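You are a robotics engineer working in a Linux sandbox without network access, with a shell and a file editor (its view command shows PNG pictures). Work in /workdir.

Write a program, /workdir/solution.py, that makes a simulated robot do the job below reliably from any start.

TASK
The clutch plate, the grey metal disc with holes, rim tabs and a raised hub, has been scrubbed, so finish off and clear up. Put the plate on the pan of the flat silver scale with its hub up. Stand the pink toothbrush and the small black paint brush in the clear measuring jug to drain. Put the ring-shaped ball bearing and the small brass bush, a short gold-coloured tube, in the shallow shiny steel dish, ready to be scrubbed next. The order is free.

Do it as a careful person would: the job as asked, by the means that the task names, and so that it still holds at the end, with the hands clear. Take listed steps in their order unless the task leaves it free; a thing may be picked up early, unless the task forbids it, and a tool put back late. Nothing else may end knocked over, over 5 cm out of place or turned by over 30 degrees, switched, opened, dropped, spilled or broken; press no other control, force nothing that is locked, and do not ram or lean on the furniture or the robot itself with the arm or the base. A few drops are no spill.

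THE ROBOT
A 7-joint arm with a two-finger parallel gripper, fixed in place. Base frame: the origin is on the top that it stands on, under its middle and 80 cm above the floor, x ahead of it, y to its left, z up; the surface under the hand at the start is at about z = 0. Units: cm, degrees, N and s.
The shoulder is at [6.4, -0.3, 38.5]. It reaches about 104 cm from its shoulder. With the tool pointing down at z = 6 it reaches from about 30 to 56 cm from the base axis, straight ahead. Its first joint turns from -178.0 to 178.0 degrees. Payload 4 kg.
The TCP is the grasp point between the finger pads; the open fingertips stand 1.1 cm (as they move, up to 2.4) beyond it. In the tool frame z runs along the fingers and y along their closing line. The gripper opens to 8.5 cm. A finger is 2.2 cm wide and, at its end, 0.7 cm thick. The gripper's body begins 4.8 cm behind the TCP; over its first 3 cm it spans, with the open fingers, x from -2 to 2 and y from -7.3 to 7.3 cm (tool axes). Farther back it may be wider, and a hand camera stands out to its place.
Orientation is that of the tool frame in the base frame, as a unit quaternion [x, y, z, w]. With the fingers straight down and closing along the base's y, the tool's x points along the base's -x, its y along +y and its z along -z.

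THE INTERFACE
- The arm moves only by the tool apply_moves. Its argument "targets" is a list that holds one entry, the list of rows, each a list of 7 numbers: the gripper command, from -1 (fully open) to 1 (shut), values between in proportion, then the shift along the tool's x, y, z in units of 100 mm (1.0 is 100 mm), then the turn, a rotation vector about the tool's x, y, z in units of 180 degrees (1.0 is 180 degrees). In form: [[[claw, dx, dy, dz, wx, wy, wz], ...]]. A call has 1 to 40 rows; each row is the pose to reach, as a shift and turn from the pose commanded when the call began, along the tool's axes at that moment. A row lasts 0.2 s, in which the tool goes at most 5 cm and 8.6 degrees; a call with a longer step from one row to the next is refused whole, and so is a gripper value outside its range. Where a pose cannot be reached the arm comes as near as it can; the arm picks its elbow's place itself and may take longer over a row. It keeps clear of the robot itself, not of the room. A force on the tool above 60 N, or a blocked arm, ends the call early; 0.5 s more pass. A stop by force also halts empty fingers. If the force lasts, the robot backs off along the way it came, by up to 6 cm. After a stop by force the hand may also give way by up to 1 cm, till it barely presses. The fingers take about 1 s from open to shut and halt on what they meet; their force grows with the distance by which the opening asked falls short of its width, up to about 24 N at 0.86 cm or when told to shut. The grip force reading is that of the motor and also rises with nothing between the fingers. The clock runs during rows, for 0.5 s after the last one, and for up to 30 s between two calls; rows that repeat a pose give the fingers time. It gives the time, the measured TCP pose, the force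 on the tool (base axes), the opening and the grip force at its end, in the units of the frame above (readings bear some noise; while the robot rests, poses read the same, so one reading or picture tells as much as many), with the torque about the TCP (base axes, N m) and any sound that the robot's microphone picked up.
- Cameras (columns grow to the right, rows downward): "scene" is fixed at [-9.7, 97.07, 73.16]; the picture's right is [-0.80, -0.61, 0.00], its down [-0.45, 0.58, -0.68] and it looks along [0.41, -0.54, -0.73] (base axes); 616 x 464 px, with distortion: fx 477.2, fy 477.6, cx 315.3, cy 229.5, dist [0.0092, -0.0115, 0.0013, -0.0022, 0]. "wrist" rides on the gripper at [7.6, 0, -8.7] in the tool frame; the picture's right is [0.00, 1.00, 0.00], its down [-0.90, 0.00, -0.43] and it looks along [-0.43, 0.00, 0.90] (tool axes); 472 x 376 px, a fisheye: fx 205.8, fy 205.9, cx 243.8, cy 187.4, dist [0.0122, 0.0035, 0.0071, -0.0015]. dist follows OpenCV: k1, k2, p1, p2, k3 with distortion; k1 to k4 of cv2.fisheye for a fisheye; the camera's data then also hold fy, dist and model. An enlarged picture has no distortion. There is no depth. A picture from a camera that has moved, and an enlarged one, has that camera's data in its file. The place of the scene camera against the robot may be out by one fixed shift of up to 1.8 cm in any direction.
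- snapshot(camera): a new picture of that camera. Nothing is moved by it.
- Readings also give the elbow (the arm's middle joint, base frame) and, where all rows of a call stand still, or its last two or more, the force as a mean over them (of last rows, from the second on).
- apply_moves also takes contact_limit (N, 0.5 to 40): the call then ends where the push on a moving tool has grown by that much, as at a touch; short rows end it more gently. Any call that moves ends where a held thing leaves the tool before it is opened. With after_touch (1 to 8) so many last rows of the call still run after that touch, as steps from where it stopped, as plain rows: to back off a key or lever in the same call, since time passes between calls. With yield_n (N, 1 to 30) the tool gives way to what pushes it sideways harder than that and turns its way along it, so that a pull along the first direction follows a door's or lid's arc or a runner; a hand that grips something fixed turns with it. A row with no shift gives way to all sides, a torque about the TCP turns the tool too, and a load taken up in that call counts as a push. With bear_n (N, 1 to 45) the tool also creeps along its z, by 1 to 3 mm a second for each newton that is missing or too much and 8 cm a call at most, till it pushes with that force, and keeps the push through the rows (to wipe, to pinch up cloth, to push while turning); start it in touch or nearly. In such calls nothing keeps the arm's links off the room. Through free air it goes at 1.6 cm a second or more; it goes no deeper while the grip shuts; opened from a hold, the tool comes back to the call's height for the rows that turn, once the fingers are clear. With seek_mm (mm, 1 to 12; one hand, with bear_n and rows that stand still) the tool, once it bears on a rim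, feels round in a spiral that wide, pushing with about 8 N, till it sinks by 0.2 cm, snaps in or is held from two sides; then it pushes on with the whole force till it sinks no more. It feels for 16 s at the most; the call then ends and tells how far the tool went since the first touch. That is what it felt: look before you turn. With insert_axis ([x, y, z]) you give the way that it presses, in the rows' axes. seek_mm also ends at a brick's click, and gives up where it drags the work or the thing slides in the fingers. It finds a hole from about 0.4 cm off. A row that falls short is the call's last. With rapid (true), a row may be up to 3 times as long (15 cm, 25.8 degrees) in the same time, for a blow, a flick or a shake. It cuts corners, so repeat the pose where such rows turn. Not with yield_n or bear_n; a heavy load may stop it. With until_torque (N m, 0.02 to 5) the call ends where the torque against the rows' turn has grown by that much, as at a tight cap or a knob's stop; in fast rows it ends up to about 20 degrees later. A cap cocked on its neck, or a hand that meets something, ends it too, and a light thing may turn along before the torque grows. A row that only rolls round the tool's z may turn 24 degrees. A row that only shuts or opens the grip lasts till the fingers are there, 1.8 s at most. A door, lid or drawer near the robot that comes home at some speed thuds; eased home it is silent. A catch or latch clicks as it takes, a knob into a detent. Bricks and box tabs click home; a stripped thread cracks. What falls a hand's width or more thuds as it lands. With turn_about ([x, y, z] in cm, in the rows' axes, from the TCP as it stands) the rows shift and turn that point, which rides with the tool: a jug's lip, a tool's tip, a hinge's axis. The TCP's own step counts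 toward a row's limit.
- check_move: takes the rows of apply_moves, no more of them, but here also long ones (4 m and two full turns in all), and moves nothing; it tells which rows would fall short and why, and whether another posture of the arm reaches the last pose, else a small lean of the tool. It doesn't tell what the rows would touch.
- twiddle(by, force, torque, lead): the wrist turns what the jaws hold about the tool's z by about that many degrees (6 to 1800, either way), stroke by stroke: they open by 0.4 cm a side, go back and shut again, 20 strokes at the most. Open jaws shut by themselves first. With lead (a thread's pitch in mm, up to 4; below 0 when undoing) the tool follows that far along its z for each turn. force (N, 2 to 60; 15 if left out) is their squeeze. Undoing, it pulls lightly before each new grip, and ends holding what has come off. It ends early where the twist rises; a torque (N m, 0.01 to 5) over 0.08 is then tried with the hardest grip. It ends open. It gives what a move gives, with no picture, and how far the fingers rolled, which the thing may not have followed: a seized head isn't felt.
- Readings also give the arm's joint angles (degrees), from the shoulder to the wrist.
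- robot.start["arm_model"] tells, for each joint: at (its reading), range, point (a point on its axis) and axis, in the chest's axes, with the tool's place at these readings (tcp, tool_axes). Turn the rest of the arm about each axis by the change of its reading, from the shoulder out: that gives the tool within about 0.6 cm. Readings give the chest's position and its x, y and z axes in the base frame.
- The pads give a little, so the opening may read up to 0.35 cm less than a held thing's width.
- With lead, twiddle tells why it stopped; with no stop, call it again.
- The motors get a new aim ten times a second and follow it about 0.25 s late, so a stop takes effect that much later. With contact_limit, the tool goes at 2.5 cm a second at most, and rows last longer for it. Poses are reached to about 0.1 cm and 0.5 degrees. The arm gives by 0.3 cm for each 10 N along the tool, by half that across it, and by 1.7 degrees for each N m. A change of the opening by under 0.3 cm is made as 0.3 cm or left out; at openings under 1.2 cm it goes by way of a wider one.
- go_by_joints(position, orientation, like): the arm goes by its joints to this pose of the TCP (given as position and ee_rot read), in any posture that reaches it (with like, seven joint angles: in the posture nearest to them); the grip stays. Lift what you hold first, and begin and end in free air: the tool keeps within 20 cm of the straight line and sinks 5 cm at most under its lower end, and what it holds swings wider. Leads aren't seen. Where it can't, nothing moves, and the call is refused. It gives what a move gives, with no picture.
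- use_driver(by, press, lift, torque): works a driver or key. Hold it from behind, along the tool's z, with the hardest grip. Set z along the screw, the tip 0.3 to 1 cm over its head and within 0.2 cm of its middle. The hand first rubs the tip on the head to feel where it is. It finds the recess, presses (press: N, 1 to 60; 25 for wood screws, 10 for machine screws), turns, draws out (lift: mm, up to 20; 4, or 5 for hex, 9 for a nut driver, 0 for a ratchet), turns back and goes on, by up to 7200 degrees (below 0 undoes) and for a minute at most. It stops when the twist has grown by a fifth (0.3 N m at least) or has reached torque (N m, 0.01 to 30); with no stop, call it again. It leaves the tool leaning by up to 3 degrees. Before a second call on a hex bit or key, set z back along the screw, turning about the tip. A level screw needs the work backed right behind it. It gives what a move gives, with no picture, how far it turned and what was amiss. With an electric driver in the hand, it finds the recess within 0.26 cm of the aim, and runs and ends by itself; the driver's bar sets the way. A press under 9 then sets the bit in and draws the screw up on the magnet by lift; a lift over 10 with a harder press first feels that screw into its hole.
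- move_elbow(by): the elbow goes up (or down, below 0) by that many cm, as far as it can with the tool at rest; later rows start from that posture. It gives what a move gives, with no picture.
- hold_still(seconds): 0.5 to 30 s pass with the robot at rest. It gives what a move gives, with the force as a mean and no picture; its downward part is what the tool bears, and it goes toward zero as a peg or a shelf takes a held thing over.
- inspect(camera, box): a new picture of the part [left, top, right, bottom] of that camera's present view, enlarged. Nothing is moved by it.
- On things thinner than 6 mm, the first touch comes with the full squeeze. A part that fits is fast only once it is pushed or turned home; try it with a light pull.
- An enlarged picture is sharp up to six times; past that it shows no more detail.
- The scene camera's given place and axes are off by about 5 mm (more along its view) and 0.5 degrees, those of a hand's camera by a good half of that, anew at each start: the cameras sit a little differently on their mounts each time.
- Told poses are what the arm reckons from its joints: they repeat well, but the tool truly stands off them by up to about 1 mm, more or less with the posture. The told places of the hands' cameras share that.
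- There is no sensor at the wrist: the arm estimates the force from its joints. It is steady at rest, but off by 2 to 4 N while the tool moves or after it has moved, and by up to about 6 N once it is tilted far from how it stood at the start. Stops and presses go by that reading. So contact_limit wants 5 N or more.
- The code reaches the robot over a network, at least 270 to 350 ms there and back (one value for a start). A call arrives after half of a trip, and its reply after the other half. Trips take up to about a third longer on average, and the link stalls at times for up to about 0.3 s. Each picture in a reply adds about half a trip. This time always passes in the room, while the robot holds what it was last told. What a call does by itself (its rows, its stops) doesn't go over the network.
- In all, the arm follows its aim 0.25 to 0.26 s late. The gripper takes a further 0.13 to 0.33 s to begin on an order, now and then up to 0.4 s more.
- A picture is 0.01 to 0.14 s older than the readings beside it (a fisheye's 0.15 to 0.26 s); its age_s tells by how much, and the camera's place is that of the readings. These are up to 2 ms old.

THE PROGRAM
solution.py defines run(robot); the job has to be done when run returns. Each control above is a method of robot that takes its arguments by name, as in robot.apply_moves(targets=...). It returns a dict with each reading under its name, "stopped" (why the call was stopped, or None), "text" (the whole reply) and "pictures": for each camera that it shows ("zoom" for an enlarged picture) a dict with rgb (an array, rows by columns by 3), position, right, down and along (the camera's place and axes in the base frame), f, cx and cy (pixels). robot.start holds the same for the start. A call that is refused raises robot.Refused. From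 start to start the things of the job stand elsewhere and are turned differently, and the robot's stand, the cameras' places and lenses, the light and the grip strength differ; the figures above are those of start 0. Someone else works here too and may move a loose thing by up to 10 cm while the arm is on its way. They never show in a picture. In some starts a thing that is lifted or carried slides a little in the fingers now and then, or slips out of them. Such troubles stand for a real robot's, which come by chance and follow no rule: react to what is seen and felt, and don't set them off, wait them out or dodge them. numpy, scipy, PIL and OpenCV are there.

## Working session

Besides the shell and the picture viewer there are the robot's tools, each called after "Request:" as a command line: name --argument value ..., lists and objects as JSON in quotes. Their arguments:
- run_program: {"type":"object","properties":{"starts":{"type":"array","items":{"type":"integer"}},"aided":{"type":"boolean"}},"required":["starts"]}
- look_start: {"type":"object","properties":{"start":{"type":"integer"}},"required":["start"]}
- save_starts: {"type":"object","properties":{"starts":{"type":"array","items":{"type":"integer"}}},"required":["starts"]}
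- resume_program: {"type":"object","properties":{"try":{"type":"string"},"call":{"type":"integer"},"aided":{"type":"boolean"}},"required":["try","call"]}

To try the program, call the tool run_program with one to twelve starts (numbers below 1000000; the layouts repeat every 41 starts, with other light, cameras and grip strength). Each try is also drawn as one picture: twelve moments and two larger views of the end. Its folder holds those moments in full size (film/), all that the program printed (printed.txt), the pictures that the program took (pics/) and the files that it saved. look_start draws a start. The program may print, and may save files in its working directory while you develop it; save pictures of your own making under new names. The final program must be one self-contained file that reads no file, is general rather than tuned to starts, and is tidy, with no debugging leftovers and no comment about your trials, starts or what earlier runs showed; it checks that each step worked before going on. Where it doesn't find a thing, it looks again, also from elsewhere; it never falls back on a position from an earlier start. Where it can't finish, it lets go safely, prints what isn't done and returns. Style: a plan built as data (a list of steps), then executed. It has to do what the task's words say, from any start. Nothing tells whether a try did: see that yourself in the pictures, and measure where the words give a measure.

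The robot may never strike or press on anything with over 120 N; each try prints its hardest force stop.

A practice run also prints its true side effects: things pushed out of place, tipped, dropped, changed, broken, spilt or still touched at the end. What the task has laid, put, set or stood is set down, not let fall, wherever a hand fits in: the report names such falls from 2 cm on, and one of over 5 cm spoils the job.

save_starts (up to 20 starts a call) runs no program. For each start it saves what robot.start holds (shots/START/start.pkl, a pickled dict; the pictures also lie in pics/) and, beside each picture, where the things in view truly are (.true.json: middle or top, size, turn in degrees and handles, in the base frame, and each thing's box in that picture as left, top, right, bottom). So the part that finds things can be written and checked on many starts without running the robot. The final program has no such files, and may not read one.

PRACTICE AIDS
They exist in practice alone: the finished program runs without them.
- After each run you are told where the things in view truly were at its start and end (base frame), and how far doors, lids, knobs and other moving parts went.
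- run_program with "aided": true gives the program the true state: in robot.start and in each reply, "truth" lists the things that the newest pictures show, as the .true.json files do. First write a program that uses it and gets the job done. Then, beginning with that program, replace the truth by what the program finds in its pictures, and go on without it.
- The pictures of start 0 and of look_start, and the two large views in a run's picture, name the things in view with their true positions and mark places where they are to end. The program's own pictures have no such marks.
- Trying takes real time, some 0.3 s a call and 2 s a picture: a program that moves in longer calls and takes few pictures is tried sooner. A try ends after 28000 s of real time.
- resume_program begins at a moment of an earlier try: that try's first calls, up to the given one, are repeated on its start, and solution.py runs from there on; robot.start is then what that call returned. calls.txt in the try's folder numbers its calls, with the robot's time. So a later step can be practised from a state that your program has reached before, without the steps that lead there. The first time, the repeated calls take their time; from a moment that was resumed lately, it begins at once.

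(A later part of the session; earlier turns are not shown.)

View /workdir/my/s0.png

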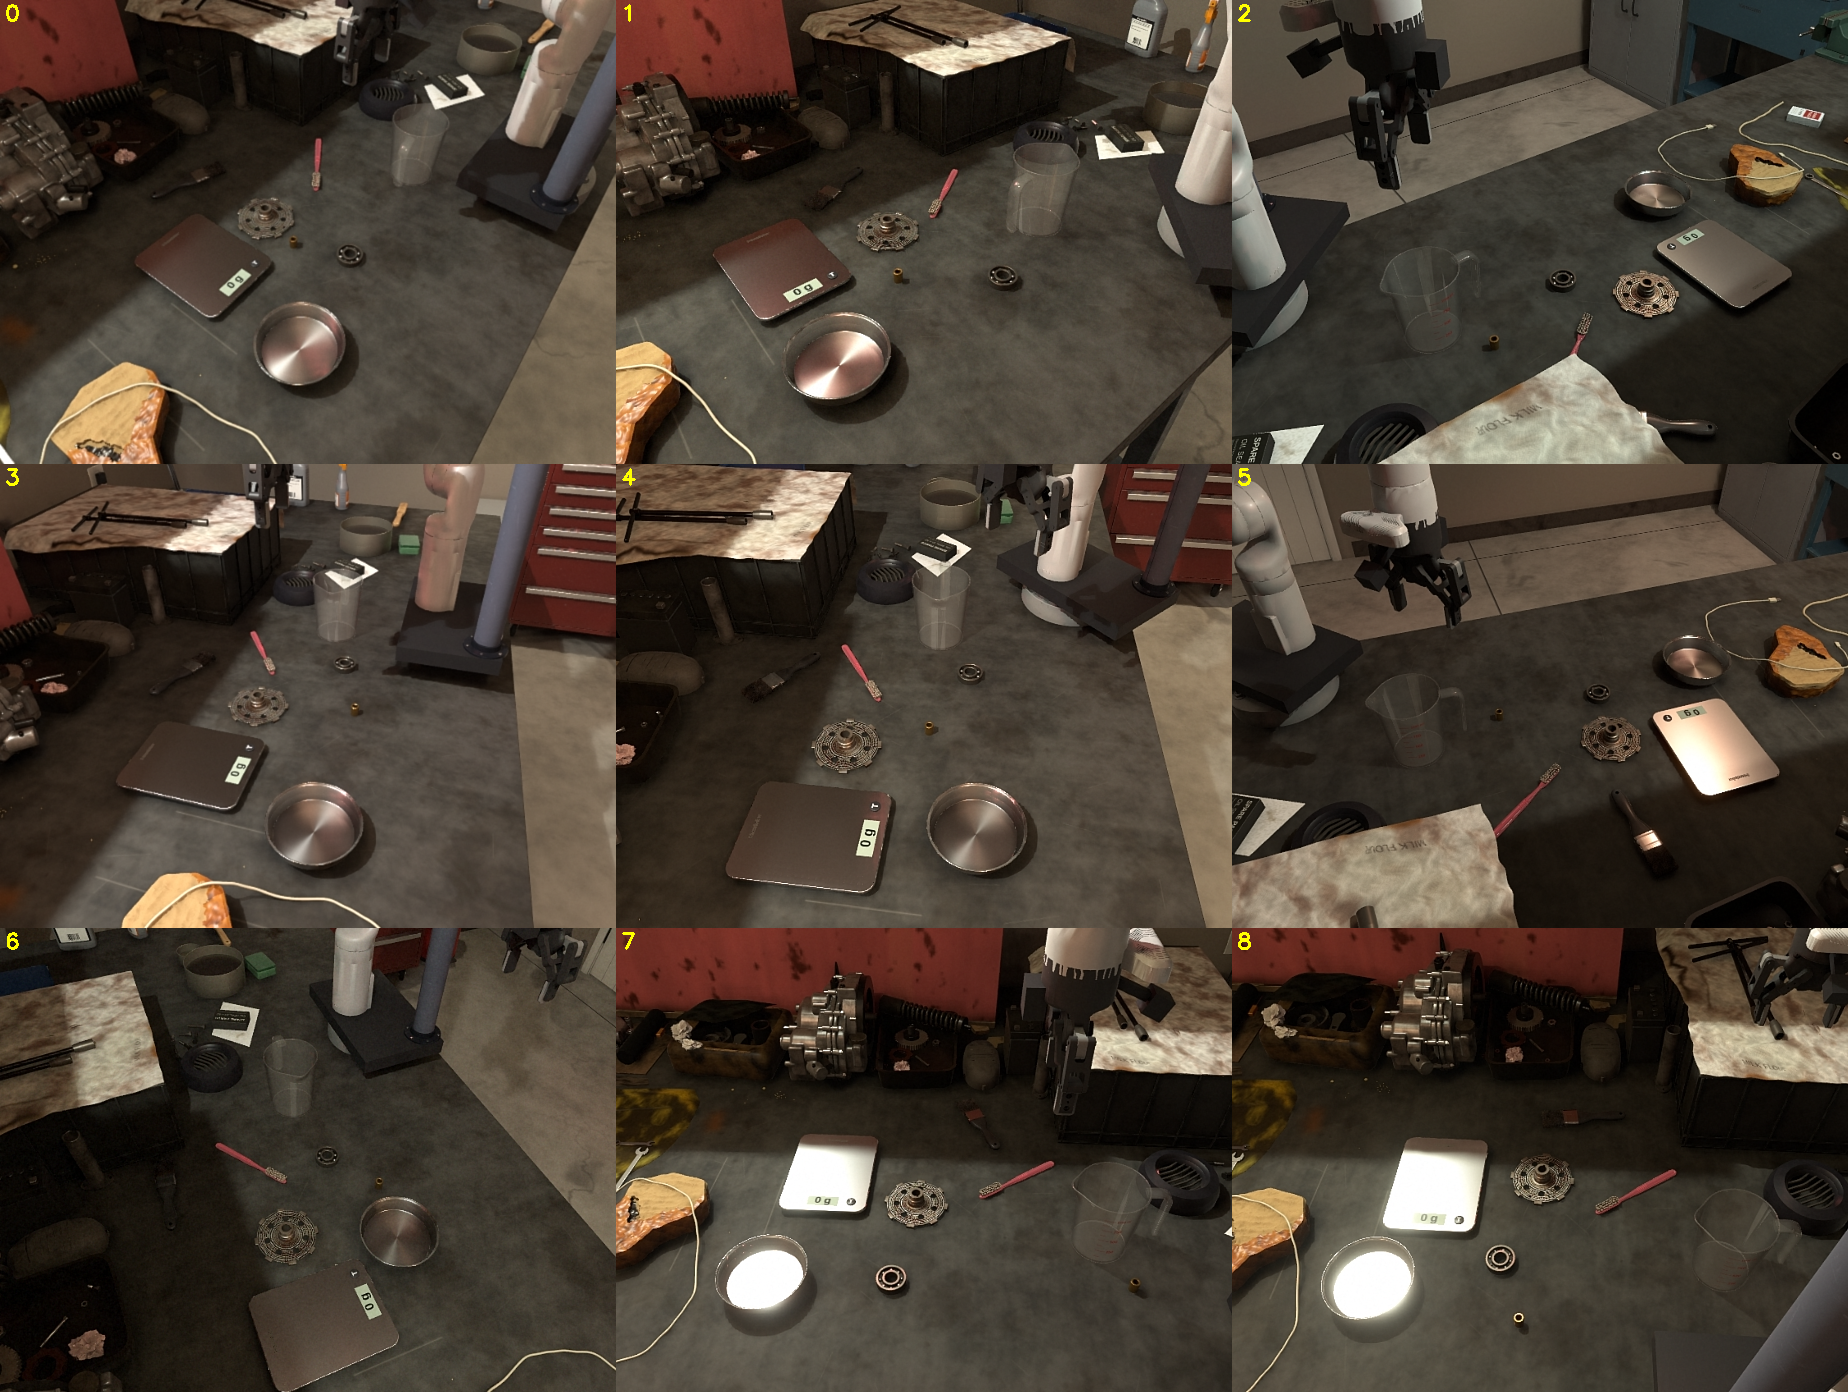

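View /workdir/my/w0.png

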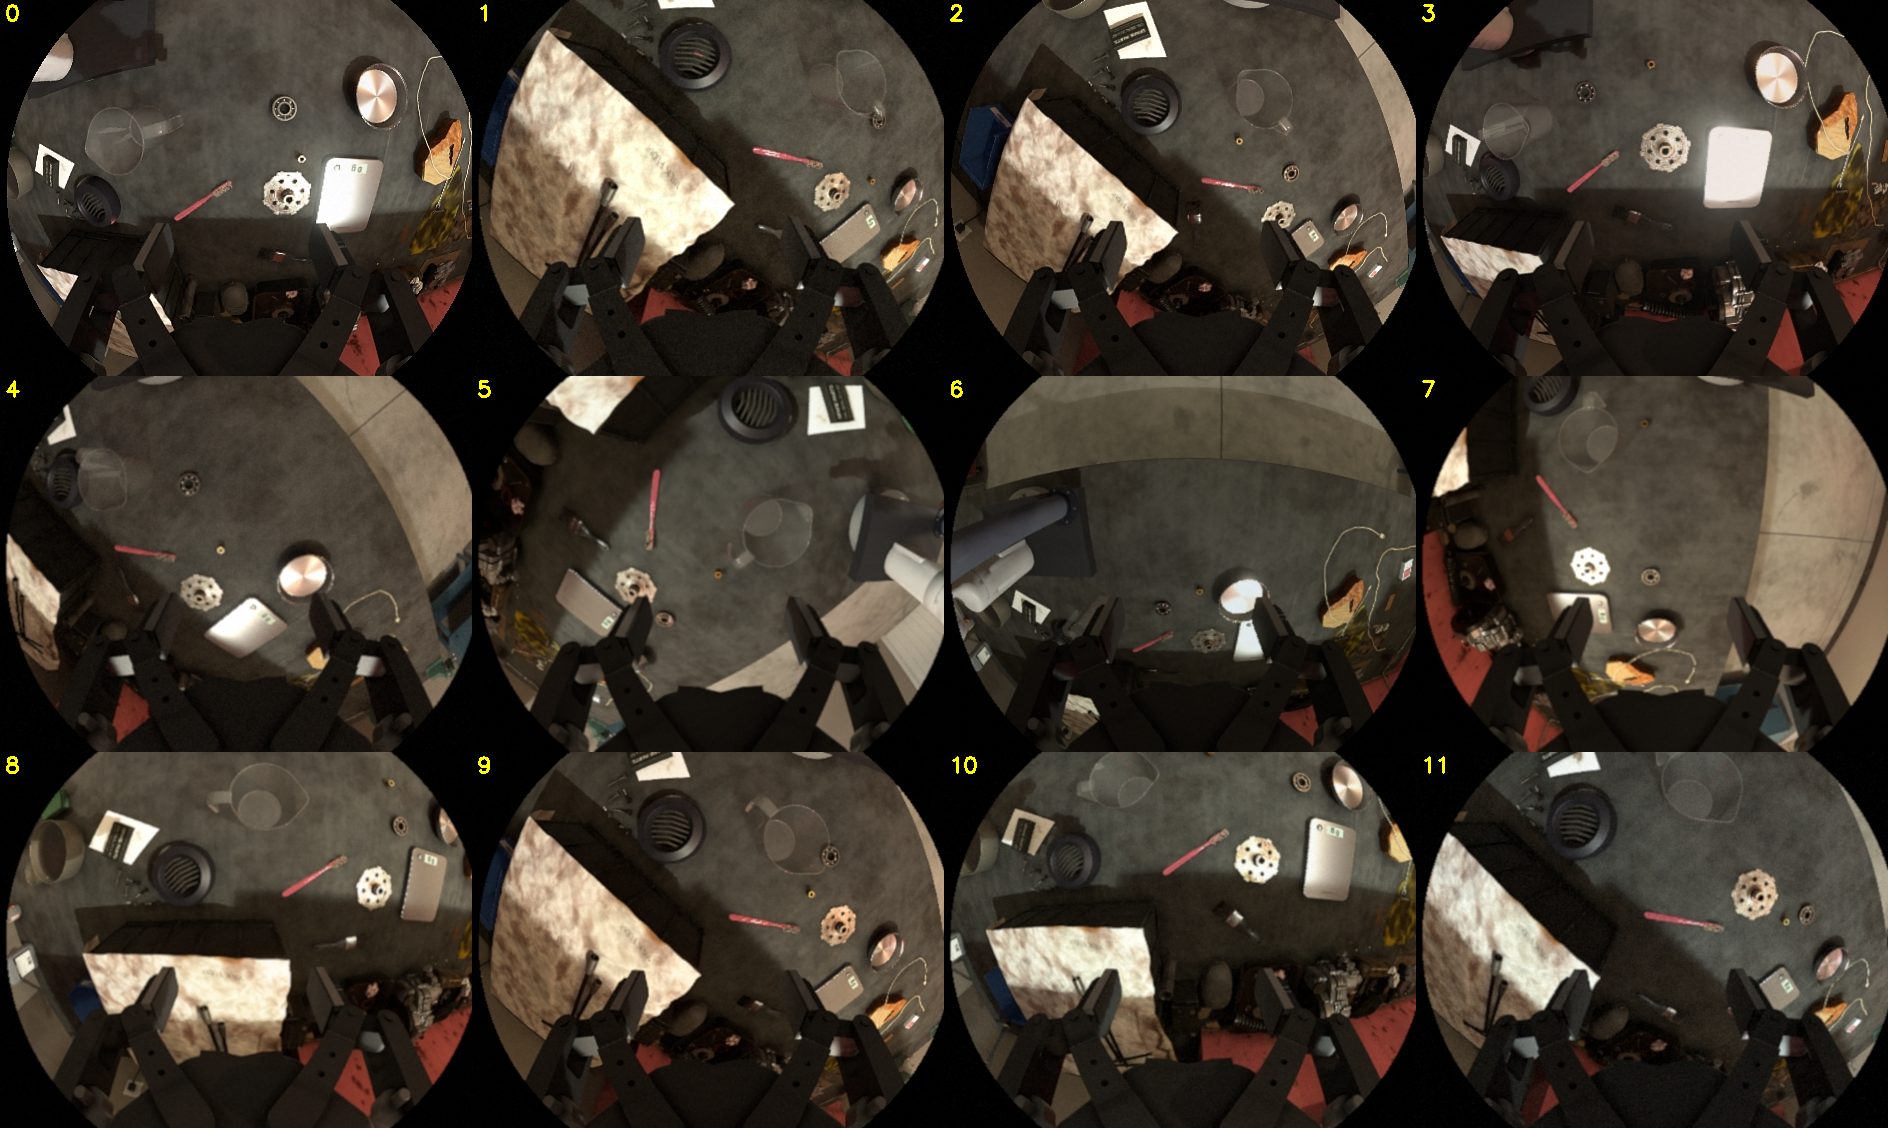

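```bash
cd /workdir; cat > lay.py <<'E'
import json,pickle,glob,numpy as np
def truth(s):
    t=json.load(open(f'shots/{s}/pics/000_scene.true.json'))
    w=json.load(open(f'shots/{s}/pics/000_wrist.true.json'))
    d={x['name']:x for x in w['things']}; d.update({x['name']:x for x in t['things']})
    return d
if __name__=='__main__':
  allo={}
  for s in range(60):
    d=truth(s); st=pickle.load(open(f'shots/{s}/start.pkl','rb'))
    sc=d.get('parts scale pan')
    if sc is None: print(s,'no scale'); continue
    a=np.radians(sc['yaw']+90); R=np.array([[np.cos(a),np.sin(a)],[-np.sin(a),np.cos(a)]])
    o=np.array(sc['top'][:2])
    f=lambda p: R@(np.array(p[:2])-o)
    line=f"{s:2d} rot{sc['yaw']+90:5.0f} base({f([0,0])[0]:4.0f},{f([0,0])[1]:4.0f}) scale r{np.hypot(*o):3.0f}|"
    for n in ['clutch plate','bolt dish','ball bearing','brass bush','measuring jug','oil brush','toothbrush']:
        if n in d:
            p=f(d[n]['centre']); line+=f" {n.split()[-1][:4]}({p[0]:3.0f},{p[1]:3.0f},{(d[n]['yaw']-sc['yaw']-90+180)%360-180:4.0f}) r{np.hypot(*d[n]['centre'][:2]):2.0f}"
            if d[n]['tilt']>4: line+='TILT'
        else: line+=' '+n+' MISSING'
    for n,x in d.items():
        if 'centre' in x: allo.setdefault(n,(np.round(f(x['centre']),1),x['centre'][2],x.get('size'),None if 'yaw' not in x else x['yaw']-sc['yaw']-90))
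    if s<44: print(line)
  for n,v in allo.items(): print(n,v)
E
python3 lay.py
```

```text
 0 rot    0 base( -45, -65) scale r 79| plat( -3,-17,   5) r64 dish(-28,  3, -81) r70 bear(-23,-19, 139) r51 bush(-12,-15,-110) r60 jug(-20,-48,  99) r30 brus( 18,-15,-107) r81 toot( -1,-38, 125) r52
 1 rot  -45 base( -45, -70) scale r 83| plat( -5,-21,-164) r64 dish(-27,  3,   2) r75 bear(-28,-29, 102) r45 bush(-17,-15, -53) r62 jug(-20,-45, 100) r35 brus( 15,-21, 113) r77 toot( -1,-38, 125) r54
 2 rot  -45 base( -45, -80) scale r 92| plat( -5,-18, -10) r74 dish(-25,  5,-125) r87 bear(-16,-29, -98) r59 bush(-10,-47,-178) r47 jug(-20,-53,  93) r37 brus( 17,-36,-130) r76 toot( -1,-38, 125) r61
 3 rot    0 base( -45, -55) scale r 71| plat( -7,-19, 131) r52 dish(-26,  8, -83) r66 bear(-21,-37, 171) r30 bush(-27,-22, 168) r38 jug(-16,-54, -90) r29 brus( 13,-25,-110) r65 toot( -1,-38, 125) r47
 4 rot  -45 base( -45, -70) scale r 83| plat( -3,-18, 126) r67 dish(-27, -3,  19) r70 bear(-23,-40, 115) r37 bush(-17,-23, 173) r54 jug(-16,-53, -90) r33 brus( 14,-35,  54) r69 toot( -1,-38, 125) r54
 5 rot  225 base( -45, -80) scale r 92| plat(-10,-18, -19) r71 dish(-24,  8,  84) r91 bear(-22,-16,-161) r68 bush(-22,-38,  35) r48 jug(-19,-53,  88) r37 brus( 11,-21,   6) r81 toot( -1,-38, 125) r61
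 6 rot    0 base( -45, -70) scale r 83| plat( -2,-18, 154) r67 dish(-21, -9,  90) r65 bear(-17,-33,  82) r46 bush(-24,-22, -25) r52 jug(-16,-54, -90) r33 brus( 17,-37, -96) r71 toot( -1,-38, 125) r54
 7 rot  270 base( -45, -80) scale r 92| plat( -9,-18,-157) r72 dish(-28,  6,  25) r88 bear(-27,-15,-128) r67 bush(-26,-56,-143) r30 jug(-16,-54, -90) r39 brus( 16,-30,  24) r79 toot( -1,-38, 125) r61
 8 rot    0 base( -45, -60) scale r 75| plat(  1,-20, -20) r61 dish(-24,  7, -78) r70 bear(-17,-14, -54) r54 bush(-28,-18, -24) r45 jug(-16,-54, -90) r30 brus( 18,-27,  98) r71 toot( -1,-38, 125) r49
 9 rot  -45 base( -45, -70) scale r 83| plat(-16,-22,  18) r56 dish(-26, -2, 119) r71 bear(-24,-40, -12) r36 bush(-14,-37, -96) r45 jug(-16,-53, -90) r33 brus( 18,-16, -73) r83 toot( -1,-38, 125) r54
10 rot    0 base( -45, -60) scale r 75| plat(  0,-22,-179) r59 dish(-25,  4,  10) r68 bear(-22,-11, -99) r54 bush(-26,-35,  33) r31 jug(-16,-54, -90) r30 brus( 18,-26,-129) r72 toot( -1,-38, 125) r49
11 rot  -45 base( -45, -80) scale r 92| plat(-17,-31, -16) r56 dish(-27,  6, 153) r88 bear(-26,-17,  83) r66 bush(-20,-20,   7) r65 jug(-20,-58, -97) r33 brus( 22,-23,  96) r88 toot( -1,-38, 125) r61
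12 rot  -45 base( -45, -70) scale r 83| plat( -1,-19, -87) r67 dish(-28,  4, 113) r76 bear(-28,-20, -18) r53 bush(-23,-12,-150) r62 jug(-16,-53, -90) r33 brus( 12,-22,  91) r74 toot( -1,-38, 125) r54
13 rot  -45 base( -45, -70) scale r 83| plat( -8,-18, -77) r64 dish(-27,  4,-162) r76 bear(-13,-36,  99) r47 bush(-28,-27, -47) r46 jug(-18,-49,  -7) r34 brus( 14,-25, 101) r74 toot( -1,-38, 125) r54
14 rot    0 base( -45, -70) scale r 83| plat(-18,-23,   2) r54 dish(-27,  6,   0) r78 bear(-27, -9, 102) r64 bush( -6,-50,-147) r43 jug(-16,-48, -80) r36 brus( 14,-22,-152) r76 toot( -1,-38, 125) r54
15 rot    0 base( -45, -65) scale r 79| plat( -0,-18, 167) r64 dish(-26,  5, -27) r72 bear(-25,-14, 150) r55 bush(-28,-22, -97) r46 jug(-16,-54, -90) r31 brus( 17,-31, -13) r71 toot( -1,-38, 125) r52
16 rot  -45 base( -45, -60) scale r 75| plat( -4,-18,-152) r58 dish(-27, -0, 120) r62 bear(-23,-17,  70) r48 bush(-29,-15, -44) r48 jug(-17,-47, -76) r31 brus( 16,-29,  73) r68 toot( -1,-38, 125) r49
17 rot  -45 base( -45, -70) scale r 83| plat( -2,-21,-130) r66 dish(-27,  8,  67) r80 bear(-26,-24,-111) r49 bush(-19,-12, 144) r63 jug(-18,-47,-111) r35 brus( 19,-28, -61) r76 toot( -1,-38, 125) r54
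18 rot    0 base( -45, -60) scale r 75| plat(  2,-18, 101) r63 dish(-26,  5, 134) r68 bear(-19,-14, -72) r53 bush(-15,-26,  98) r45 jug(-16,-54, -90) r30 brus( 17,-32,-117) r68 toot( -1,-38, 125) r49
19 rot    0 base( -45, -55) scale r 71| plat( -5,-18, 162) r54 dish(-28,  7,-105) r64 bear(-24,-25,  64) r37 bush(-25, -9,  25) r50 jug(-16,-54, -90) r29 brus( 19,-32,  98) r68 toot( -1,-38, 125) r47
20 rot    0 base( -45, -65) scale r 79| plat(  1,-20, 135) r64 dish(-26,  4,  13) r72 bear(-18,-14,-139) r58 bush(-24,-28,  96) r43 jug(-16,-54, -90) r31 brus( 18,-22,  60) r76 toot( -1,-38, 125) r52
21 rot  -45 base( -45, -70) scale r 83| plat( -4,-19, 144) r66 dish(-26,  8,-154) r80 bear(-22,-29,-135) r47 bush(-22,-11, -30) r63 jug(-15,-48,  96) r37 brus( 16,-21, -77) r79 toot( -1,-38, 125) r54
22 rot    0 base( -45, -60) scale r 75| plat(  1,-20,-132) r61 dish(-27,  0, -77) r63 bear(-28,-20,-107) r43 bush(-14,-35, 124) r39 jug(-16,-54, -90) r30 brus( 19,-35,  85) r68 toot( -1,-38, 125) r49
23 rot    0 base( -45, -70) scale r 83| plat( -5,-20,  85) r64 dish(-28,  4,-104) r76 bear(-22,-14, 156) r60 bush(-17,-15, 169) r62 jug(-17,-50,-174) r34 brus( 14,-26, 119) r74 toot( -1,-38, 125) r54
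24 rot  -45 base( -45, -70) scale r 83| plat(  3,-17,  -4) r71 dish(-28,  6,  53) r78 bear(-25,-25, 101) r49 bush(-16,-39, 129) r42 jug(-16,-53, -90) r33 brus( 17,-34, 141) r72 toot( -1,-38, 125) r54
25 rot    0 base( -45, -70) scale r 83| plat(-10,-18, -77) r62 dish(-26,  7,-164) r79 bear(-23,-16, 139) r58 bush( -9,-31,  12) r53 jug(-16,-54, -90) r33 brus( 16, -8,  81) r87 toot( -1,-38, 125) r54
26 rot  -45 base( -45, -70) scale r 83| plat(  1,-19, 151) r69 dish(-25,  8,-174) r81 bear(-16,-14,-180) r62 bush(-25,-36, -38) r39 jug(-16,-53, -90) r33 brus( 16,-37, 128) r69 toot( -1,-38, 125) r54
27 rot  -45 base( -45, -60) scale r 75| plat(  3,-21, 101) r62 dish(-26, -1, 122) r62 bear(-21,-18, -49) r49 bush(-28,-21,-132) r43 jug(-17,-46, -69) r31 brus( 19,-20, -57) r75 toot( -1,-38, 125) r49
28 rot    0 base( -45, -60) scale r 75| plat( -1,-18,-178) r61 dish(-27, -4, 114) r59 bear(-26,-19, -17) r45 bush(-13,-17,-117) r53 jug(-16,-54, -90) r30 brus( 22,-17,  78) r79 toot( -1,-38, 125) r49
29 rot    0 base( -45, -65) scale r 79| plat( -3,-19,-100) r62 dish(-28,  4, -87) r70 bear(-17,-11, -99) r60 bush(-27,-37,  37) r33 jug(-16,-54, -90) r31 brus( 21,-28, 113) r75 toot( -1,-38, 125) r52
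30 rot  -45 base( -45, -50) scale r 67| plat(  0,-19,-119) r55 dish(-26,  6, 102) r59 bear(-15,-20,-113) r42 bush(-14,-26,  42) r39 jug(-16,-53, -90) r29 brus( 17,-34,-116) r64 toot( -1,-38, 125) r46
31 rot    0 base( -45, -70) scale r 83| plat( -8,-22, -84) r60 dish(-26, -1,  97) r71 bear(-26,-14, -27) r59 bush(-18,-28, 105) r49 jug(-16,-54, -90) r33 brus( 18,-31, -62) r74 toot( -1,-38, 125) r54
32 rot    0 base( -45, -70) scale r 83| plat(  2,-18, 102) r70 dish(-26,  4, -18) r76 bear(-19,-22,  38) r55 bush(-19,-28,-151) r49 jug(-16,-54, -90) r33 brus( 18,-34,  37) r72 toot( -1,-38, 125) r54
33 rot    0 base( -45, -60) scale r 75| plat( -5,-18,  79) r58 dish(-27,  5,-109) r68 bear(-24,-19,  74) r47 bush(-18,-22,  50) r47 jug(-18,-42, -99) r33 brus( 16,-34,-122) r67 toot( -1,-38, 125) r49
34 rot  -45 base( -45, -80) scale r 92| plat(  1,-20, 107) r76 dish(-17,-22, 178) r64 bear(-13,-38, 168) r53 bush(-25,-40, 175) r44 jug(-16,-53, -90) r39 brus( 19,-28,-123) r82 toot( -1,-38, 125) r61
35 rot  -45 base( -45, -80) scale r 92| plat( -3,-20,  94) r73 dish(-28,  1,  47) r83 bear(-17,-21, -57) r65 bush(-24,-46,  39) r39 jug(-16,-45, -89) r46 brus( 15,-14,-104) r89 toot( -1,-38, 125) r61
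36 rot    0 base( -45, -65) scale r 79| plat( -4,-20,-134) r61 dish(-28, -2,-104) r66 bear(-22,-28, -99) r44 bush(-13,-32, 100) r46 jug(-16,-54, -90) r31 brus( 14,-32,-121) r68 toot( -1,-38, 125) r52
37 rot    0 base( -45, -70) scale r 83| plat(  2,-20,   1) r68 dish(-25,  8,  78) r80 bear(-14,-36,  -2) r46 bush(-21,-12,-113) r62 jug(-21,-50,  86) r32 brus( 18,-36, -44) r71 toot( -1,-38, 125) r54
38 rot  -45 base( -45, -70) scale r 83| plat( -1,-18, 106) r68 dish(-26, -3,-105) r70 bear(-17,-17,  69) r60 bush(-28,-22,  -2) r51 jug(-16,-53, -90) r33 brus( 20,-27, 104) r78 toot( -1,-38, 125) r54
39 rot  -45 base( -45, -80) scale r 92| plat( -9,-21,   4) r69 dish(-26,  6, -76) r88 bear(-21,-13,-134) r71 bush(-25,-47, 141) r38 jug(-16,-53, -90) r39 brus( 15,-35, -58) r75 toot( -1,-38, 125) r61
40 rot    0 base( -45, -55) scale r 71| plat(  3,-18,  17) r61 dish(-25,-10,-161) r49 bear(-17,-37, -62) r33 bush(-17,-22,-161) r43 jug(-16,-54, -90) r29 brus( 16,-35,-130) r64 toot( -1,-38, 125) r47
41 rot    0 base( -45, -65) scale r 79| plat( -3,-17,   5) r64 dish(-28,  3, -81) r70 bear(-23,-19, 139) r51 bush(-12,-15,-110) r60 jug(-20,-48,  98) r30 brus( 18,-15,-108) r81 toot( -1,-38, 125) r52
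42 rot  -45 base( -45, -70) scale r 83| plat( -5,-21,-164) r64 dish(-27,  3,   2) r75 bear(-28,-29, 102) r45 bush(-17,-15, -53) r62 jug(-20,-45, 100) r35 brus( 15,-21, 113) r77 toot( -1,-38, 125) r54
43 rot  -45 base( -45, -80) scale r 92| plat( -5,-18, -10) r74 dish(-25,  5,-125) r87 bear(-16,-29, -98) r59 bush(-10,-47,-178) r47 jug(-20,-53,  93) r37 brus( 17,-36,-130) r76 toot( -1,-38, 125) r61
clutch plate (array([ -3. , -16.9]), 1.7, [12.3, 12.3, 3.4], 5.0)
toothbrush (array([ -0.7, -38.1]), 0.7, [19.0, 1.6, 1.5], 125.0)
measuring jug (array([-20.2, -47.8]), 7.3, [17.3, 12.0, 14.5], 99.0)
oil brush (array([ 18.5, -14.9]), 0.7, [17.6, 4.1, 1.3], -107.0)
ball bearing (array([-23.2, -18.9]), 0.8, [5.2, 5.2, 1.5], 139.0)
bolt dish (array([-28.2,   3.3]), 2.1, [15.0, 14.6, 4.2], -81.0)
brass bush (array([-12.4, -14.6]), 1.1, [1.6, 1.6, 2.2], -110.0)
parts scale tare button (array([-10.4,  -5.5]), 1.9, None, None)
14 mm T wrench (array([ 37.8, -57.9]), 21.1, [16.8, 31.7, 3.6], -90.0)
fan cowl (array([ -0.8, -70. ]), 2.3, [15.6, 15.6, 4.6], -60.0)
exhaust stub (array([ 30.1, -45.1]), 7.5, [4.0, 6.8, 15.0], -90.0)
woven sack (array([ 40.9, -71.4]), 18.8, None, None)
12 mm T wrench (array([ 42.8, -58.5]), 20.3, [18.8, 32.1, 1.7], -90.0)
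upturned crate (array([ 42.1, -68.4]), 9.8, [42.0, 62.0, 19.5], -90.0)
40 mm case bolt (array([  6.2, -79.4]), 0.7, [4.6, 1.5, 1.3], -90.0)
```

```bash
cd /workdir; cat > solution.py <<'E'
import numpy as np, pickle, time, cv2
from scipy.spatial.transform import Rotation as Rot, Slerp

def proj(c,P):
    P=np.asarray(P,float)-c['position']
    x,y,z=P@c['right'],P@c['down'],P@c['along']
    if c.get('model')=='fisheye':
        r=np.hypot(x,y); th=np.arctan2(r,z); k=c['dist']
        td=th*(1+k[0]*th**2+k[1]*th**4+k[2]*th**6+k[3]*th**8); s=td/np.maximum(r,1e-9)
        return np.array([c['cx']+c['f']*x*s,c['cy']+c['fy']*y*s]).T
    return np.array([c['cx']+c['f']*x/z,c['cy']+c['f']*y/z]).T
def ori(yaw,tilt):
    a,t=np.radians(yaw),np.radians(tilt)
    d=np.array([np.cos(a),np.sin(a),0]); Z=np.array([0,0,1.])
    z=-np.cos(t)*Z+np.sin(t)*d; x=np.cos(t)*d+np.sin(t)*Z
    return np.column_stack([x,np.cross(z,x),z])
def run(robot):
    st={'r':robot.start}
    truth={t['name']:t for t in robot.start['truth']['things']} if isinstance(robot.start['truth'],dict) else {t['name']:t for t in robot.start['truth']}
    print(type(robot.start['truth']), list(truth))
    log=[]
    def move(p,R,g=-1,**kw):
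        r=st['r']; p0=np.array(r['position']); R0=Rot.from_quat(r['ee_rot']).as_matrix()
        dp=R0.T@(np.array(p)-p0); w=Rot.from_matrix(R0.T@R).as_rotvec(degrees=True)
        n=max(1,int(np.ceil(max(np.linalg.norm(dp)/4,np.linalg.norm(w)/8))))
        rows=[[g,*(dp*(i+1)/n/10),*(w*(i+1)/n/180)] for i in range(n)]
        rows=[[float(v) for v in r] for r in rows]
        c=robot.check_move(targets=[rows]); print('CHECK',{k:v for k,v in c.items() if k!='pictures'})
        t=time.time(); r=robot.apply_moves(targets=[rows],**kw); st['r']=r
        print('MOVE',time.time()-t,p,r['text'],list(r.get('pictures',{})), list(r))
        return r
    def zoom(cam,P,half,tag):
        s=robot.snapshot(camera=cam); c=s['pictures'][cam]
        u,v=proj(c,P)
        t=time.time(); z=robot.inspect(camera=cam,box=[int(u-half),int(v-half),int(u+half),int(v+half)])
        pz=z['pictures']['zoom']
        print('ZOOM',tag,time.time()-t,z['text'],{k:(v if k!='rgb' else v.shape) for k,v in pz.items()})
        log.append((tag,c,pz))
    zoom('scene',np.array(robot.start['position'])+[0,0,3],45,'hand')
    for n,h in [('clutch plate',35),('measuring jug',55),('oil brush',45),('toothbrush',40),('bolt dish',55),('ball bearing',20),('brass bush',12)]:
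        zoom('scene',truth[n]['centre'],h,n)
    zoom('scene',truth['parts scale pan']['top'],75,'scale')
    move([30,40,30],ori(56,0))
    for n,h in [('clutch plate',45),('measuring jug',80),('oil brush',60),('toothbrush',60),('bolt dish',60),('ball bearing',30),('brass bush',20)]:
        P=np.array(truth[n]['centre']); a=np.arctan2(P[1],P[0]-6); d=np.array([np.cos(a),np.sin(a),0])
        R=ori(np.degrees(a),25.5)
        cam=P+[0,0,34 if 'jug' in n else 28]
        if 'oil' in n: cam=cam-8*d
        if 'jug' in n: R=ori(np.degrees(a),0); cam=cam+14*d
        move(cam-R@[7.6,0,-8.7],R)
        zoom('wrist',P,h,n)
    move([28,50,14],ori(56,0))
    zoom('scene',[28,50,26],110,'hand')
    move([28,50,14],ori(140,0),g=1)
    move([28,50,14],ori(140,0),g=1)
    zoom('scene',[28,50,26],110,'hand')
    pickle.dump(log,open('explore0.pkl','wb'))
E
```

```text
(no output)
```

Request:
run_program --starts '[0]' --aided true

```text
start 0: the program ran to its end; ended at 50 s after 58 calls; force stops 0; side effects: none; picture: runs/004_start0/film.png
truly, at the start (base frame, cm): clutch plate middle [41.8, 48.1, 1.7], turned 5.0 degrees; parts scale pan top [44.8, 65.0, 1.8], turned -90.0 degrees; toothbrush middle [44.1, 26.9, 0.7], turned 125.0 degrees; measuring jug middle [24.6, 17.2, 7.3], turned 99.0 degrees; oil brush middle [63.3, 50.1, 0.7], turned -107.0 degrees; ball bearing middle [21.6, 46.1, 0.8], turned 139.0 degrees; bolt dish middle [16.6, 68.3, 2.1], turned -81.0 degrees; brass bush middle [32.4, 50.4, 1.1], turned -110.0 degrees; parts scale tare button middle [34.4, 59.5, 1.9], slid to -0.0 (shut 0.0, open 0.2)
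truly, at the end (base frame, cm): clutch plate middle [41.8, 48.1, 1.7], turned 5.0 degrees; parts scale pan top [44.8, 65.0, 1.8], turned -90.0 degrees; measuring jug middle [24.6, 17.2, 7.3], turned 99.0 degrees; oil brush middle [63.3, 50.1, 0.7], turned -107.0 degrees; ball bearing middle [21.6, 46.1, 0.8], turned 139.0 degrees; bolt dish middle [16.6, 68.3, 2.1], turned -81.0 degrees; brass bush middle [32.4, 50.4, 1.1], turned -110.0 degrees; parts scale tare button middle [34.4, 59.5, 1.9], slid to -0.0 (shut 0.0, open 0.2); parts scale middle [43.0, 65.0, 0.9], turned -90.0 degrees
truly, parts that move: parts scale tare button slides from 0 (shut) to 2 (open) mm: -0 at the start, -0 to -0 on the way, -0 at the end
_gap', 'gripper_force', 'joint angles', 'elbow', "joints allow a turn about the tool's z of", 'chest position', 'chest axes', 'truth', 'pictures']
CHECK {'stopped': None, 'text': 'every row is in reach', 'every row is in reach': '', 'truth': [{'name': 'clutch plate', 'centre': [41.8, 48.1, 1.7], 'size': [12.3, 12.3, 3.4], 'yaw': 5.0, 'tilt': 0, 'foot_top_z': [0.0, 3.4]}, {'name': 'parts scale pan', 'top': [44.8, 65.0, 1.8], 'size': [14.6, 14.0], 'yaw': -90.0}, {'name': 'measuring jug', 'centre': [24.6, 17.2, 7.3], 'size': [17.3, 12.0, 14.5], 'yaw': 99.0, 'tilt': 0, 'foot_top_z': [0.0, 14.5], 'handles': [[23.4, 25.2, 8.0]]}, {'name': 'oil brush', 'centre': [63.3, 50.1, 0.7], 'size': [17.6, 4.1, 1.3], 'yaw': -107.0, 'tilt': 0, 'foot_top_z': [0.0, 1.3], 'handles': [[64.8, 55.0, 0.6]]}, {'name': 'ball bearing', 'centre': [21.6, 46.1, 0.8], 'size': [5.2, 5.2, 1.5], 'yaw': 139.0, 'tilt': 0, 'foot_top_z': [0.0, 1.5]}, {'name': 'bolt dish', 'centre': [16.6, 68.3, 2.1], 'size': [15.0, 14.6, 4.2], 'yaw': -81.0, 'tilt': 0, 'foot_top_z': [0.0, 4.2]}, {'name': 'brass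 bush', 'centre': [32.4, 50.4, 1.1], 'size': [1.6, 1.6, 2.2], 'yaw': -110.0, 'tilt': 0, 'foot_top_z': [0.0, 2.2]}, {'name': 'parts scale tare button', 'centre': [34.4, 59.5, 1.9], 'handles': [[34.4, 59.5, 2.1]], 'moves': 'slides', 'axis': [0.0, 0.0, -1.0], 'now': -0.0, 'shut_open': [0.0, 0.2]}, {'name': 'parts scale', 'centre': [43.0, 65.0, 0.9], 'size': [17.0, 22.0, 1.8], 'yaw': -90.0, 'tilt': 0, 'foot_top_z': [0.0, 1.8]}]}
MOVE 0.699425220489502 [28, 50, 14] clock: 48.5
position: [27.98, 49.98, 13.91]
ee_rot: [0.342, 0.94, 0.002, -0.002]
force: [-0.9, -0.3, 0.4]
moment: [0.1, 0.07, 0.2]
finger_gap: 0.0
gripper_force: 19.8
joint angles: [67.8, 48.5, 3.1, 84.6, -3.5, 46.9, 76.7]
elbow: [18.4, 29.0, 66.29]
joints allow a turn about the tool's z of: [290.0, -140.0]
chest position: [-0.0, 0.01, 38.48]
chest axes: [[1.0, 0.0, 0.0], [0.0, 1.0, 0.0], [0.0, 0.0, 1.0]] [] ['stopped', 'text', 'clock', 'position', 'ee_rot', 'force', 'moment', 'finger_gap', 'gripper_force', 'joint angles', 'elbow', "joints allow a turn about the tool's z of", 'chest position', 'chest axes', 'truth', 'pictures']
ZOOM hand 0.8245558738708496 2.10 times; it has an f, cx and cy of its own {'position': array([-9.7 , 97.07, 73.16]), 'right': array([-0.7956, -0.6058,  0.    ]), 'down': array([-0.4452,  0.5846, -0.6783]), 'along': array([ 0.4109, -0.5396, -0.7348]), 'f': 1002.0, 'cx': 329.0, 'cy': 395.8, 'age_s': 0.026, 'rgb': (462, 616, 3)}
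```

```bash
cd /workdir; ls runs/004_start0 runs/004_start0/pics | head -70; grep -E "^ZOOM" runs/004_start0/printed.txt | cut -c1-420 | sed 's/array//g' | head -12; grep -E "^MOVE" -A2 runs/004_start0/printed.txt | cut -c1-150 | head -20;  head -20 runs/004_start0/calls.txt | cut -c1-200
```

```text
runs/004_start0:
calls.txt
explore0.pkl
film
film.png
pics
printed.txt
solution.py

runs/004_start0/pics:
000_scene.json
000_scene.png
000_wrist.json
000_wrist.png
001_scene.json
001_scene.png
002_zoom.json
002_zoom.png
003_scene.json
003_scene.png
004_zoom.json
004_zoom.png
005_scene.json
005_scene.png
006_zoom.json
006_zoom.png
007_scene.json
007_scene.png
008_zoom.json
008_zoom.png
009_scene.json
009_scene.png
010_zoom.json
010_zoom.png
011_scene.json
011_scene.png
012_zoom.json
012_zoom.png
013_scene.json
013_scene.png
014_zoom.json
014_zoom.png
015_scene.json
015_scene.png
016_zoom.json
016_zoom.png
017_scene.json
017_scene.png
018_zoom.json
018_zoom.png
024_wrist.json
024_wrist.png
025_zoom.json
025_zoom.png
029_wrist.json
029_wrist.png
030_zoom.json
030_zoom.png
033_wrist.json
033_wrist.png
034_zoom.json
034_zoom.png
038_wrist.json
038_wrist.png
039_zoom.json
039_zoom.png
043_wrist.json
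043_wrist.png
044_zoom.json
044_zoom.png
ZOOM hand 0.872452974319458 5.13 times; it has an f, cx and cy of its own {'position': ([-9.7 , 97.07, 73.16]), 'right': ([-0.7956, -0.6058,  0.    ]), 'down': ([-0.4452,  0.5846, -0.6783]), 'along': ([ 0.4109, -0.5396, -0.7348]), 'f': 2448.0, 'cx': 67.2, 'cy': 1177.4, 'age_s': 0.04, 'rgb': (462, 616, 3)}
ZOOM clutch plate 0.7649202346801758 6.60 times; it has an f, cx and cy of its own {'position': ([-9.7 , 97.07, 73.16]), 'right': ([-0.7956, -0.6058,  0.    ]), 'down': ([-0.4452,  0.5846, -0.6783]), 'along': ([ 0.4109, -0.5396, -0.7348]), 'f': 3150.4, 'cx': 665.8, 'cy': 333.2, 'age_s': 0.031, 'rgb': (462, 616, 3)}
ZOOM measuring jug 0.774998664855957 4.20 times; it has an f, cx and cy of its own {'position': ([-9.7 , 97.07, 73.16]), 'right': ([-0.7956, -0.6058,  0.    ]), 'down': ([-0.4452,  0.5846, -0.6783]), 'along': ([ 0.4109, -0.5396, -0.7348]), 'f': 2003.3, 'cx': -90.5, 'cy': 560.6, 'age_s': 0.029, 'rgb': (462, 616, 3)}
ZOOM oil brush 0.7000839710235596 5.14 times; it has an f, cx and cy of its own {'position': ([-9.7 , 97.07, 73.16]), 'right': ([-0.7956, -0.6058,  0.    ]), 'down': ([-0.4452,  0.5846, -0.6783]), 'along': ([ 0.4109, -0.5396, -0.7348]), 'f': 2452.5, 'cx': 975.6, 'cy': 480.0, 'age_s': 0.024, 'rgb': (462, 616, 3)}
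ZOOM toothbrush 0.7239470481872559 5.77 times; it has an f, cx and cy of its own {'position': ([-9.7 , 97.07, 73.16]), 'right': ([-0.7956, -0.6058,  0.    ]), 'down': ([-0.4452,  0.5846, -0.6783]), 'along': ([ 0.4109, -0.5396, -0.7348]), 'f': 2753.8, 'cx': 315.2, 'cy': 620.3, 'age_s': 0.028, 'rgb': (462, 616, 3)}
ZOOM bolt dish 0.7771847248077393 4.21 times; it has an f, cx and cy of its own {'position': ([-9.7 , 97.07, 73.16]), 'right': ([-0.7956, -0.6058,  0.    ]), 'down': ([-0.4452,  0.5846, -0.6783]), 'along': ([ 0.4109, -0.5396, -0.7348]), 'f': 2010.8, 'cx': 397.2, 'cy': -271.1, 'age_s': 0.036, 'rgb': (462, 616, 3)}
ZOOM ball bearing 1.1867787837982178 11.55 times; it has an f, cx and cy of its own {'position': ([-9.7 , 97.07, 73.16]), 'right': ([-0.7956, -0.6058,  0.    ]), 'down': ([-0.4452,  0.5846, -0.6783]), 'along': ([ 0.4109, -0.5396, -0.7348]), 'f': 5513.2, 'cx': -35.3, 'cy': -74.9, 'age_s': 0.047, 'rgb': (462, 616, 3)}
ZOOM brass bush 0.7369344234466553 15.66 times; it has an f, cx and cy of its own {'position': ([-9.7 , 97.07, 73.16]), 'right': ([-0.7956, -0.6058,  0.    ]), 'down': ([-0.4452,  0.5846, -0.6783]), 'along': ([ 0.4109, -0.5396, -0.7348]), 'f': 7473.4, 'cx': 719.2, 'cy': 19.8, 'age_s': 0.032, 'rgb': (462, 616, 3)}
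ZOOM scale 0.7827622890472412 3.09 times; it has an f, cx and cy of its own {'position': ([-9.7 , 97.07, 73.16]), 'right': ([-0.7956, -0.6058,  0.    ]), 'down': ([-0.4452,  0.5846, -0.6783]), 'along': ([ 0.4109, -0.5396, -0.7348]), 'f': 1473.4, 'cx': 690.3, 'cy': 146.4, 'age_s': 0.033, 'rgb': (462, 616, 3)}
ZOOM clutch plate 0.6458213329315186 5.08 times; it has an f, cx and cy of its own {'position': ([41.79, 48.08, 29.73]), 'right': ([ 0.8028, -0.5963,  0.0018]), 'down': ([-5.963e-01, -8.028e-01, -2.000e-04]), 'along': ([ 1.6e-03, -9.0e-04, -1.0e+00]), 'f': 1044.9, 'cx': 240.0, 'cy': 238.1, 'age_s': 0.203, 'rgb': (472, 472, 3)}
ZOOM measuring jug 0.8991715908050537 2.61 times; it has an f, cx and cy of its own {'position': ([34.86, 26.58, 41.16]), 'right': ([ 0.6748, -0.7381, -0.0014]), 'down': ([-0.6663, -0.6099,  0.429 ]), 'along': ([-0.3175, -0.2885, -0.9033]), 'f': 537.8, 'cx': 235.2, 'cy': 272.7, 'age_s': 0.198, 'rgb': (472, 472, 3)}
ZOOM oil brush 0.6675777435302734 3.37 times; it has an f, cx and cy of its own {'position': ([57.14, 44.83, 28.23]), 'right': ([ 0.6571, -0.7538, -0.0008]), 'down': ([-0.7537, -0.6571,  0.0087]), 'along': ([-0.0071, -0.005 , -1.    ]), 'f': 693.8, 'cx': 235.0, 'cy': 476.5, 'age_s': 0.226, 'rgb': (472, 472, 3)}
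MOVE 2.140615463256836 [30, 40, 30] clock: 14.0
position: [30.0, 40.06, 30.0]
ee_rot: [0.883, 0.469, 0.0, 0.0]
--
MOVE 1.239553689956665 [39.94063263 45.60179971 18.57562369] clock: 16.2
position: [39.94, 45.59, 18.63]
ee_rot: [0.871, 0.439, 0.197, -0.098]
--
MOVE 1.5179505348205566 [29.29886602 21.54518793 32.6       ] clock: 20.3
position: [29.28, 21.49, 32.52]
ee_rot: [0.932, 0.362, 0.005, -0.004]
--
MOVE 2.021758794784546 [54.93299779 42.78434885 17.57562369] clock: 24.6
position: [54.75, 42.76, 17.18]
ee_rot: [0.915, 0.342, 0.201, -0.077]
--
MOVE 1.0275554656982422 [41.55598242 25.10383011 17.57562369] clock: 28.1
position: [41.6, 25.06, 17.64]
ee_rot: [0.928, 0.299, 0.215, -0.065]
--
1 0.2 s snapshot
2 0.8 s inspect
3 1.3 s snapshot
4 1.9 s inspect
5 2.5 s snapshot
6 3.0 s inspect
7 3.6 s snapshot
8 4.0 s inspect
9 4.6 s snapshot
10 5.1 s inspect
11 5.7 s snapshot
12 6.2 s inspect
13 6.7 s snapshot
14 7.2 s inspect
15 7.7 s snapshot
16 8.2 s inspect
17 8.8 s snapshot
18 9.3 s inspect
19 9.9 s check_move
20 14.0 s apply_moves
```

```bash
cd /workdir; cat > tile.py <<'E'
import cv2,numpy as np,sys
def tile(ims,name,cols=4,size=None,gamma=1.0):
    out=[]
    for im in ims:
        if size: 
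            s=size/max(im.shape[:2]); im=cv2.resize(im,None,fx=s,fy=s,interpolation=cv2.INTER_AREA if s<1 else cv2.INTER_CUBIC)
        if im.ndim==2: im=cv2.cvtColor(im,cv2.COLOR_GRAY2BGR)
        if gamma!=1: im=(255*(im/255.)**gamma).astype(np.uint8)
        out.append(im)
    h=max(i.shape[0] for i in out); w=max(i.shape[1] for i in out)
    out=[cv2.copyMakeBorder(i,0,h-i.shape[0],0,w-i.shape[1],0) for i in out]
    while len(out)%cols: out.append(np.zeros_like(out[0]))
    cv2.imwrite(name,np.vstack([np.hstack(out[i:i+cols]) for i in range(0,len(out),cols)]))
E
python3 -c "
import pickle
from tile import *
L=pickle.load(open('runs/004_start0/explore0.pkl','rb'))
tile([l[2]['rgb'][:,:,::-1] for l in L[:9]],'my/a.png',3,gamma=0.7)
tile([l[2]['rgb'][:,:,::-1] for l in L[9:16]],'my/b.png',4,gamma=0.8)
tile([l[2]['rgb'][:,:,::-1] for l in L[16:]],'my/c.png',2,gamma=0.6)
"
```

```text
(no output)
```

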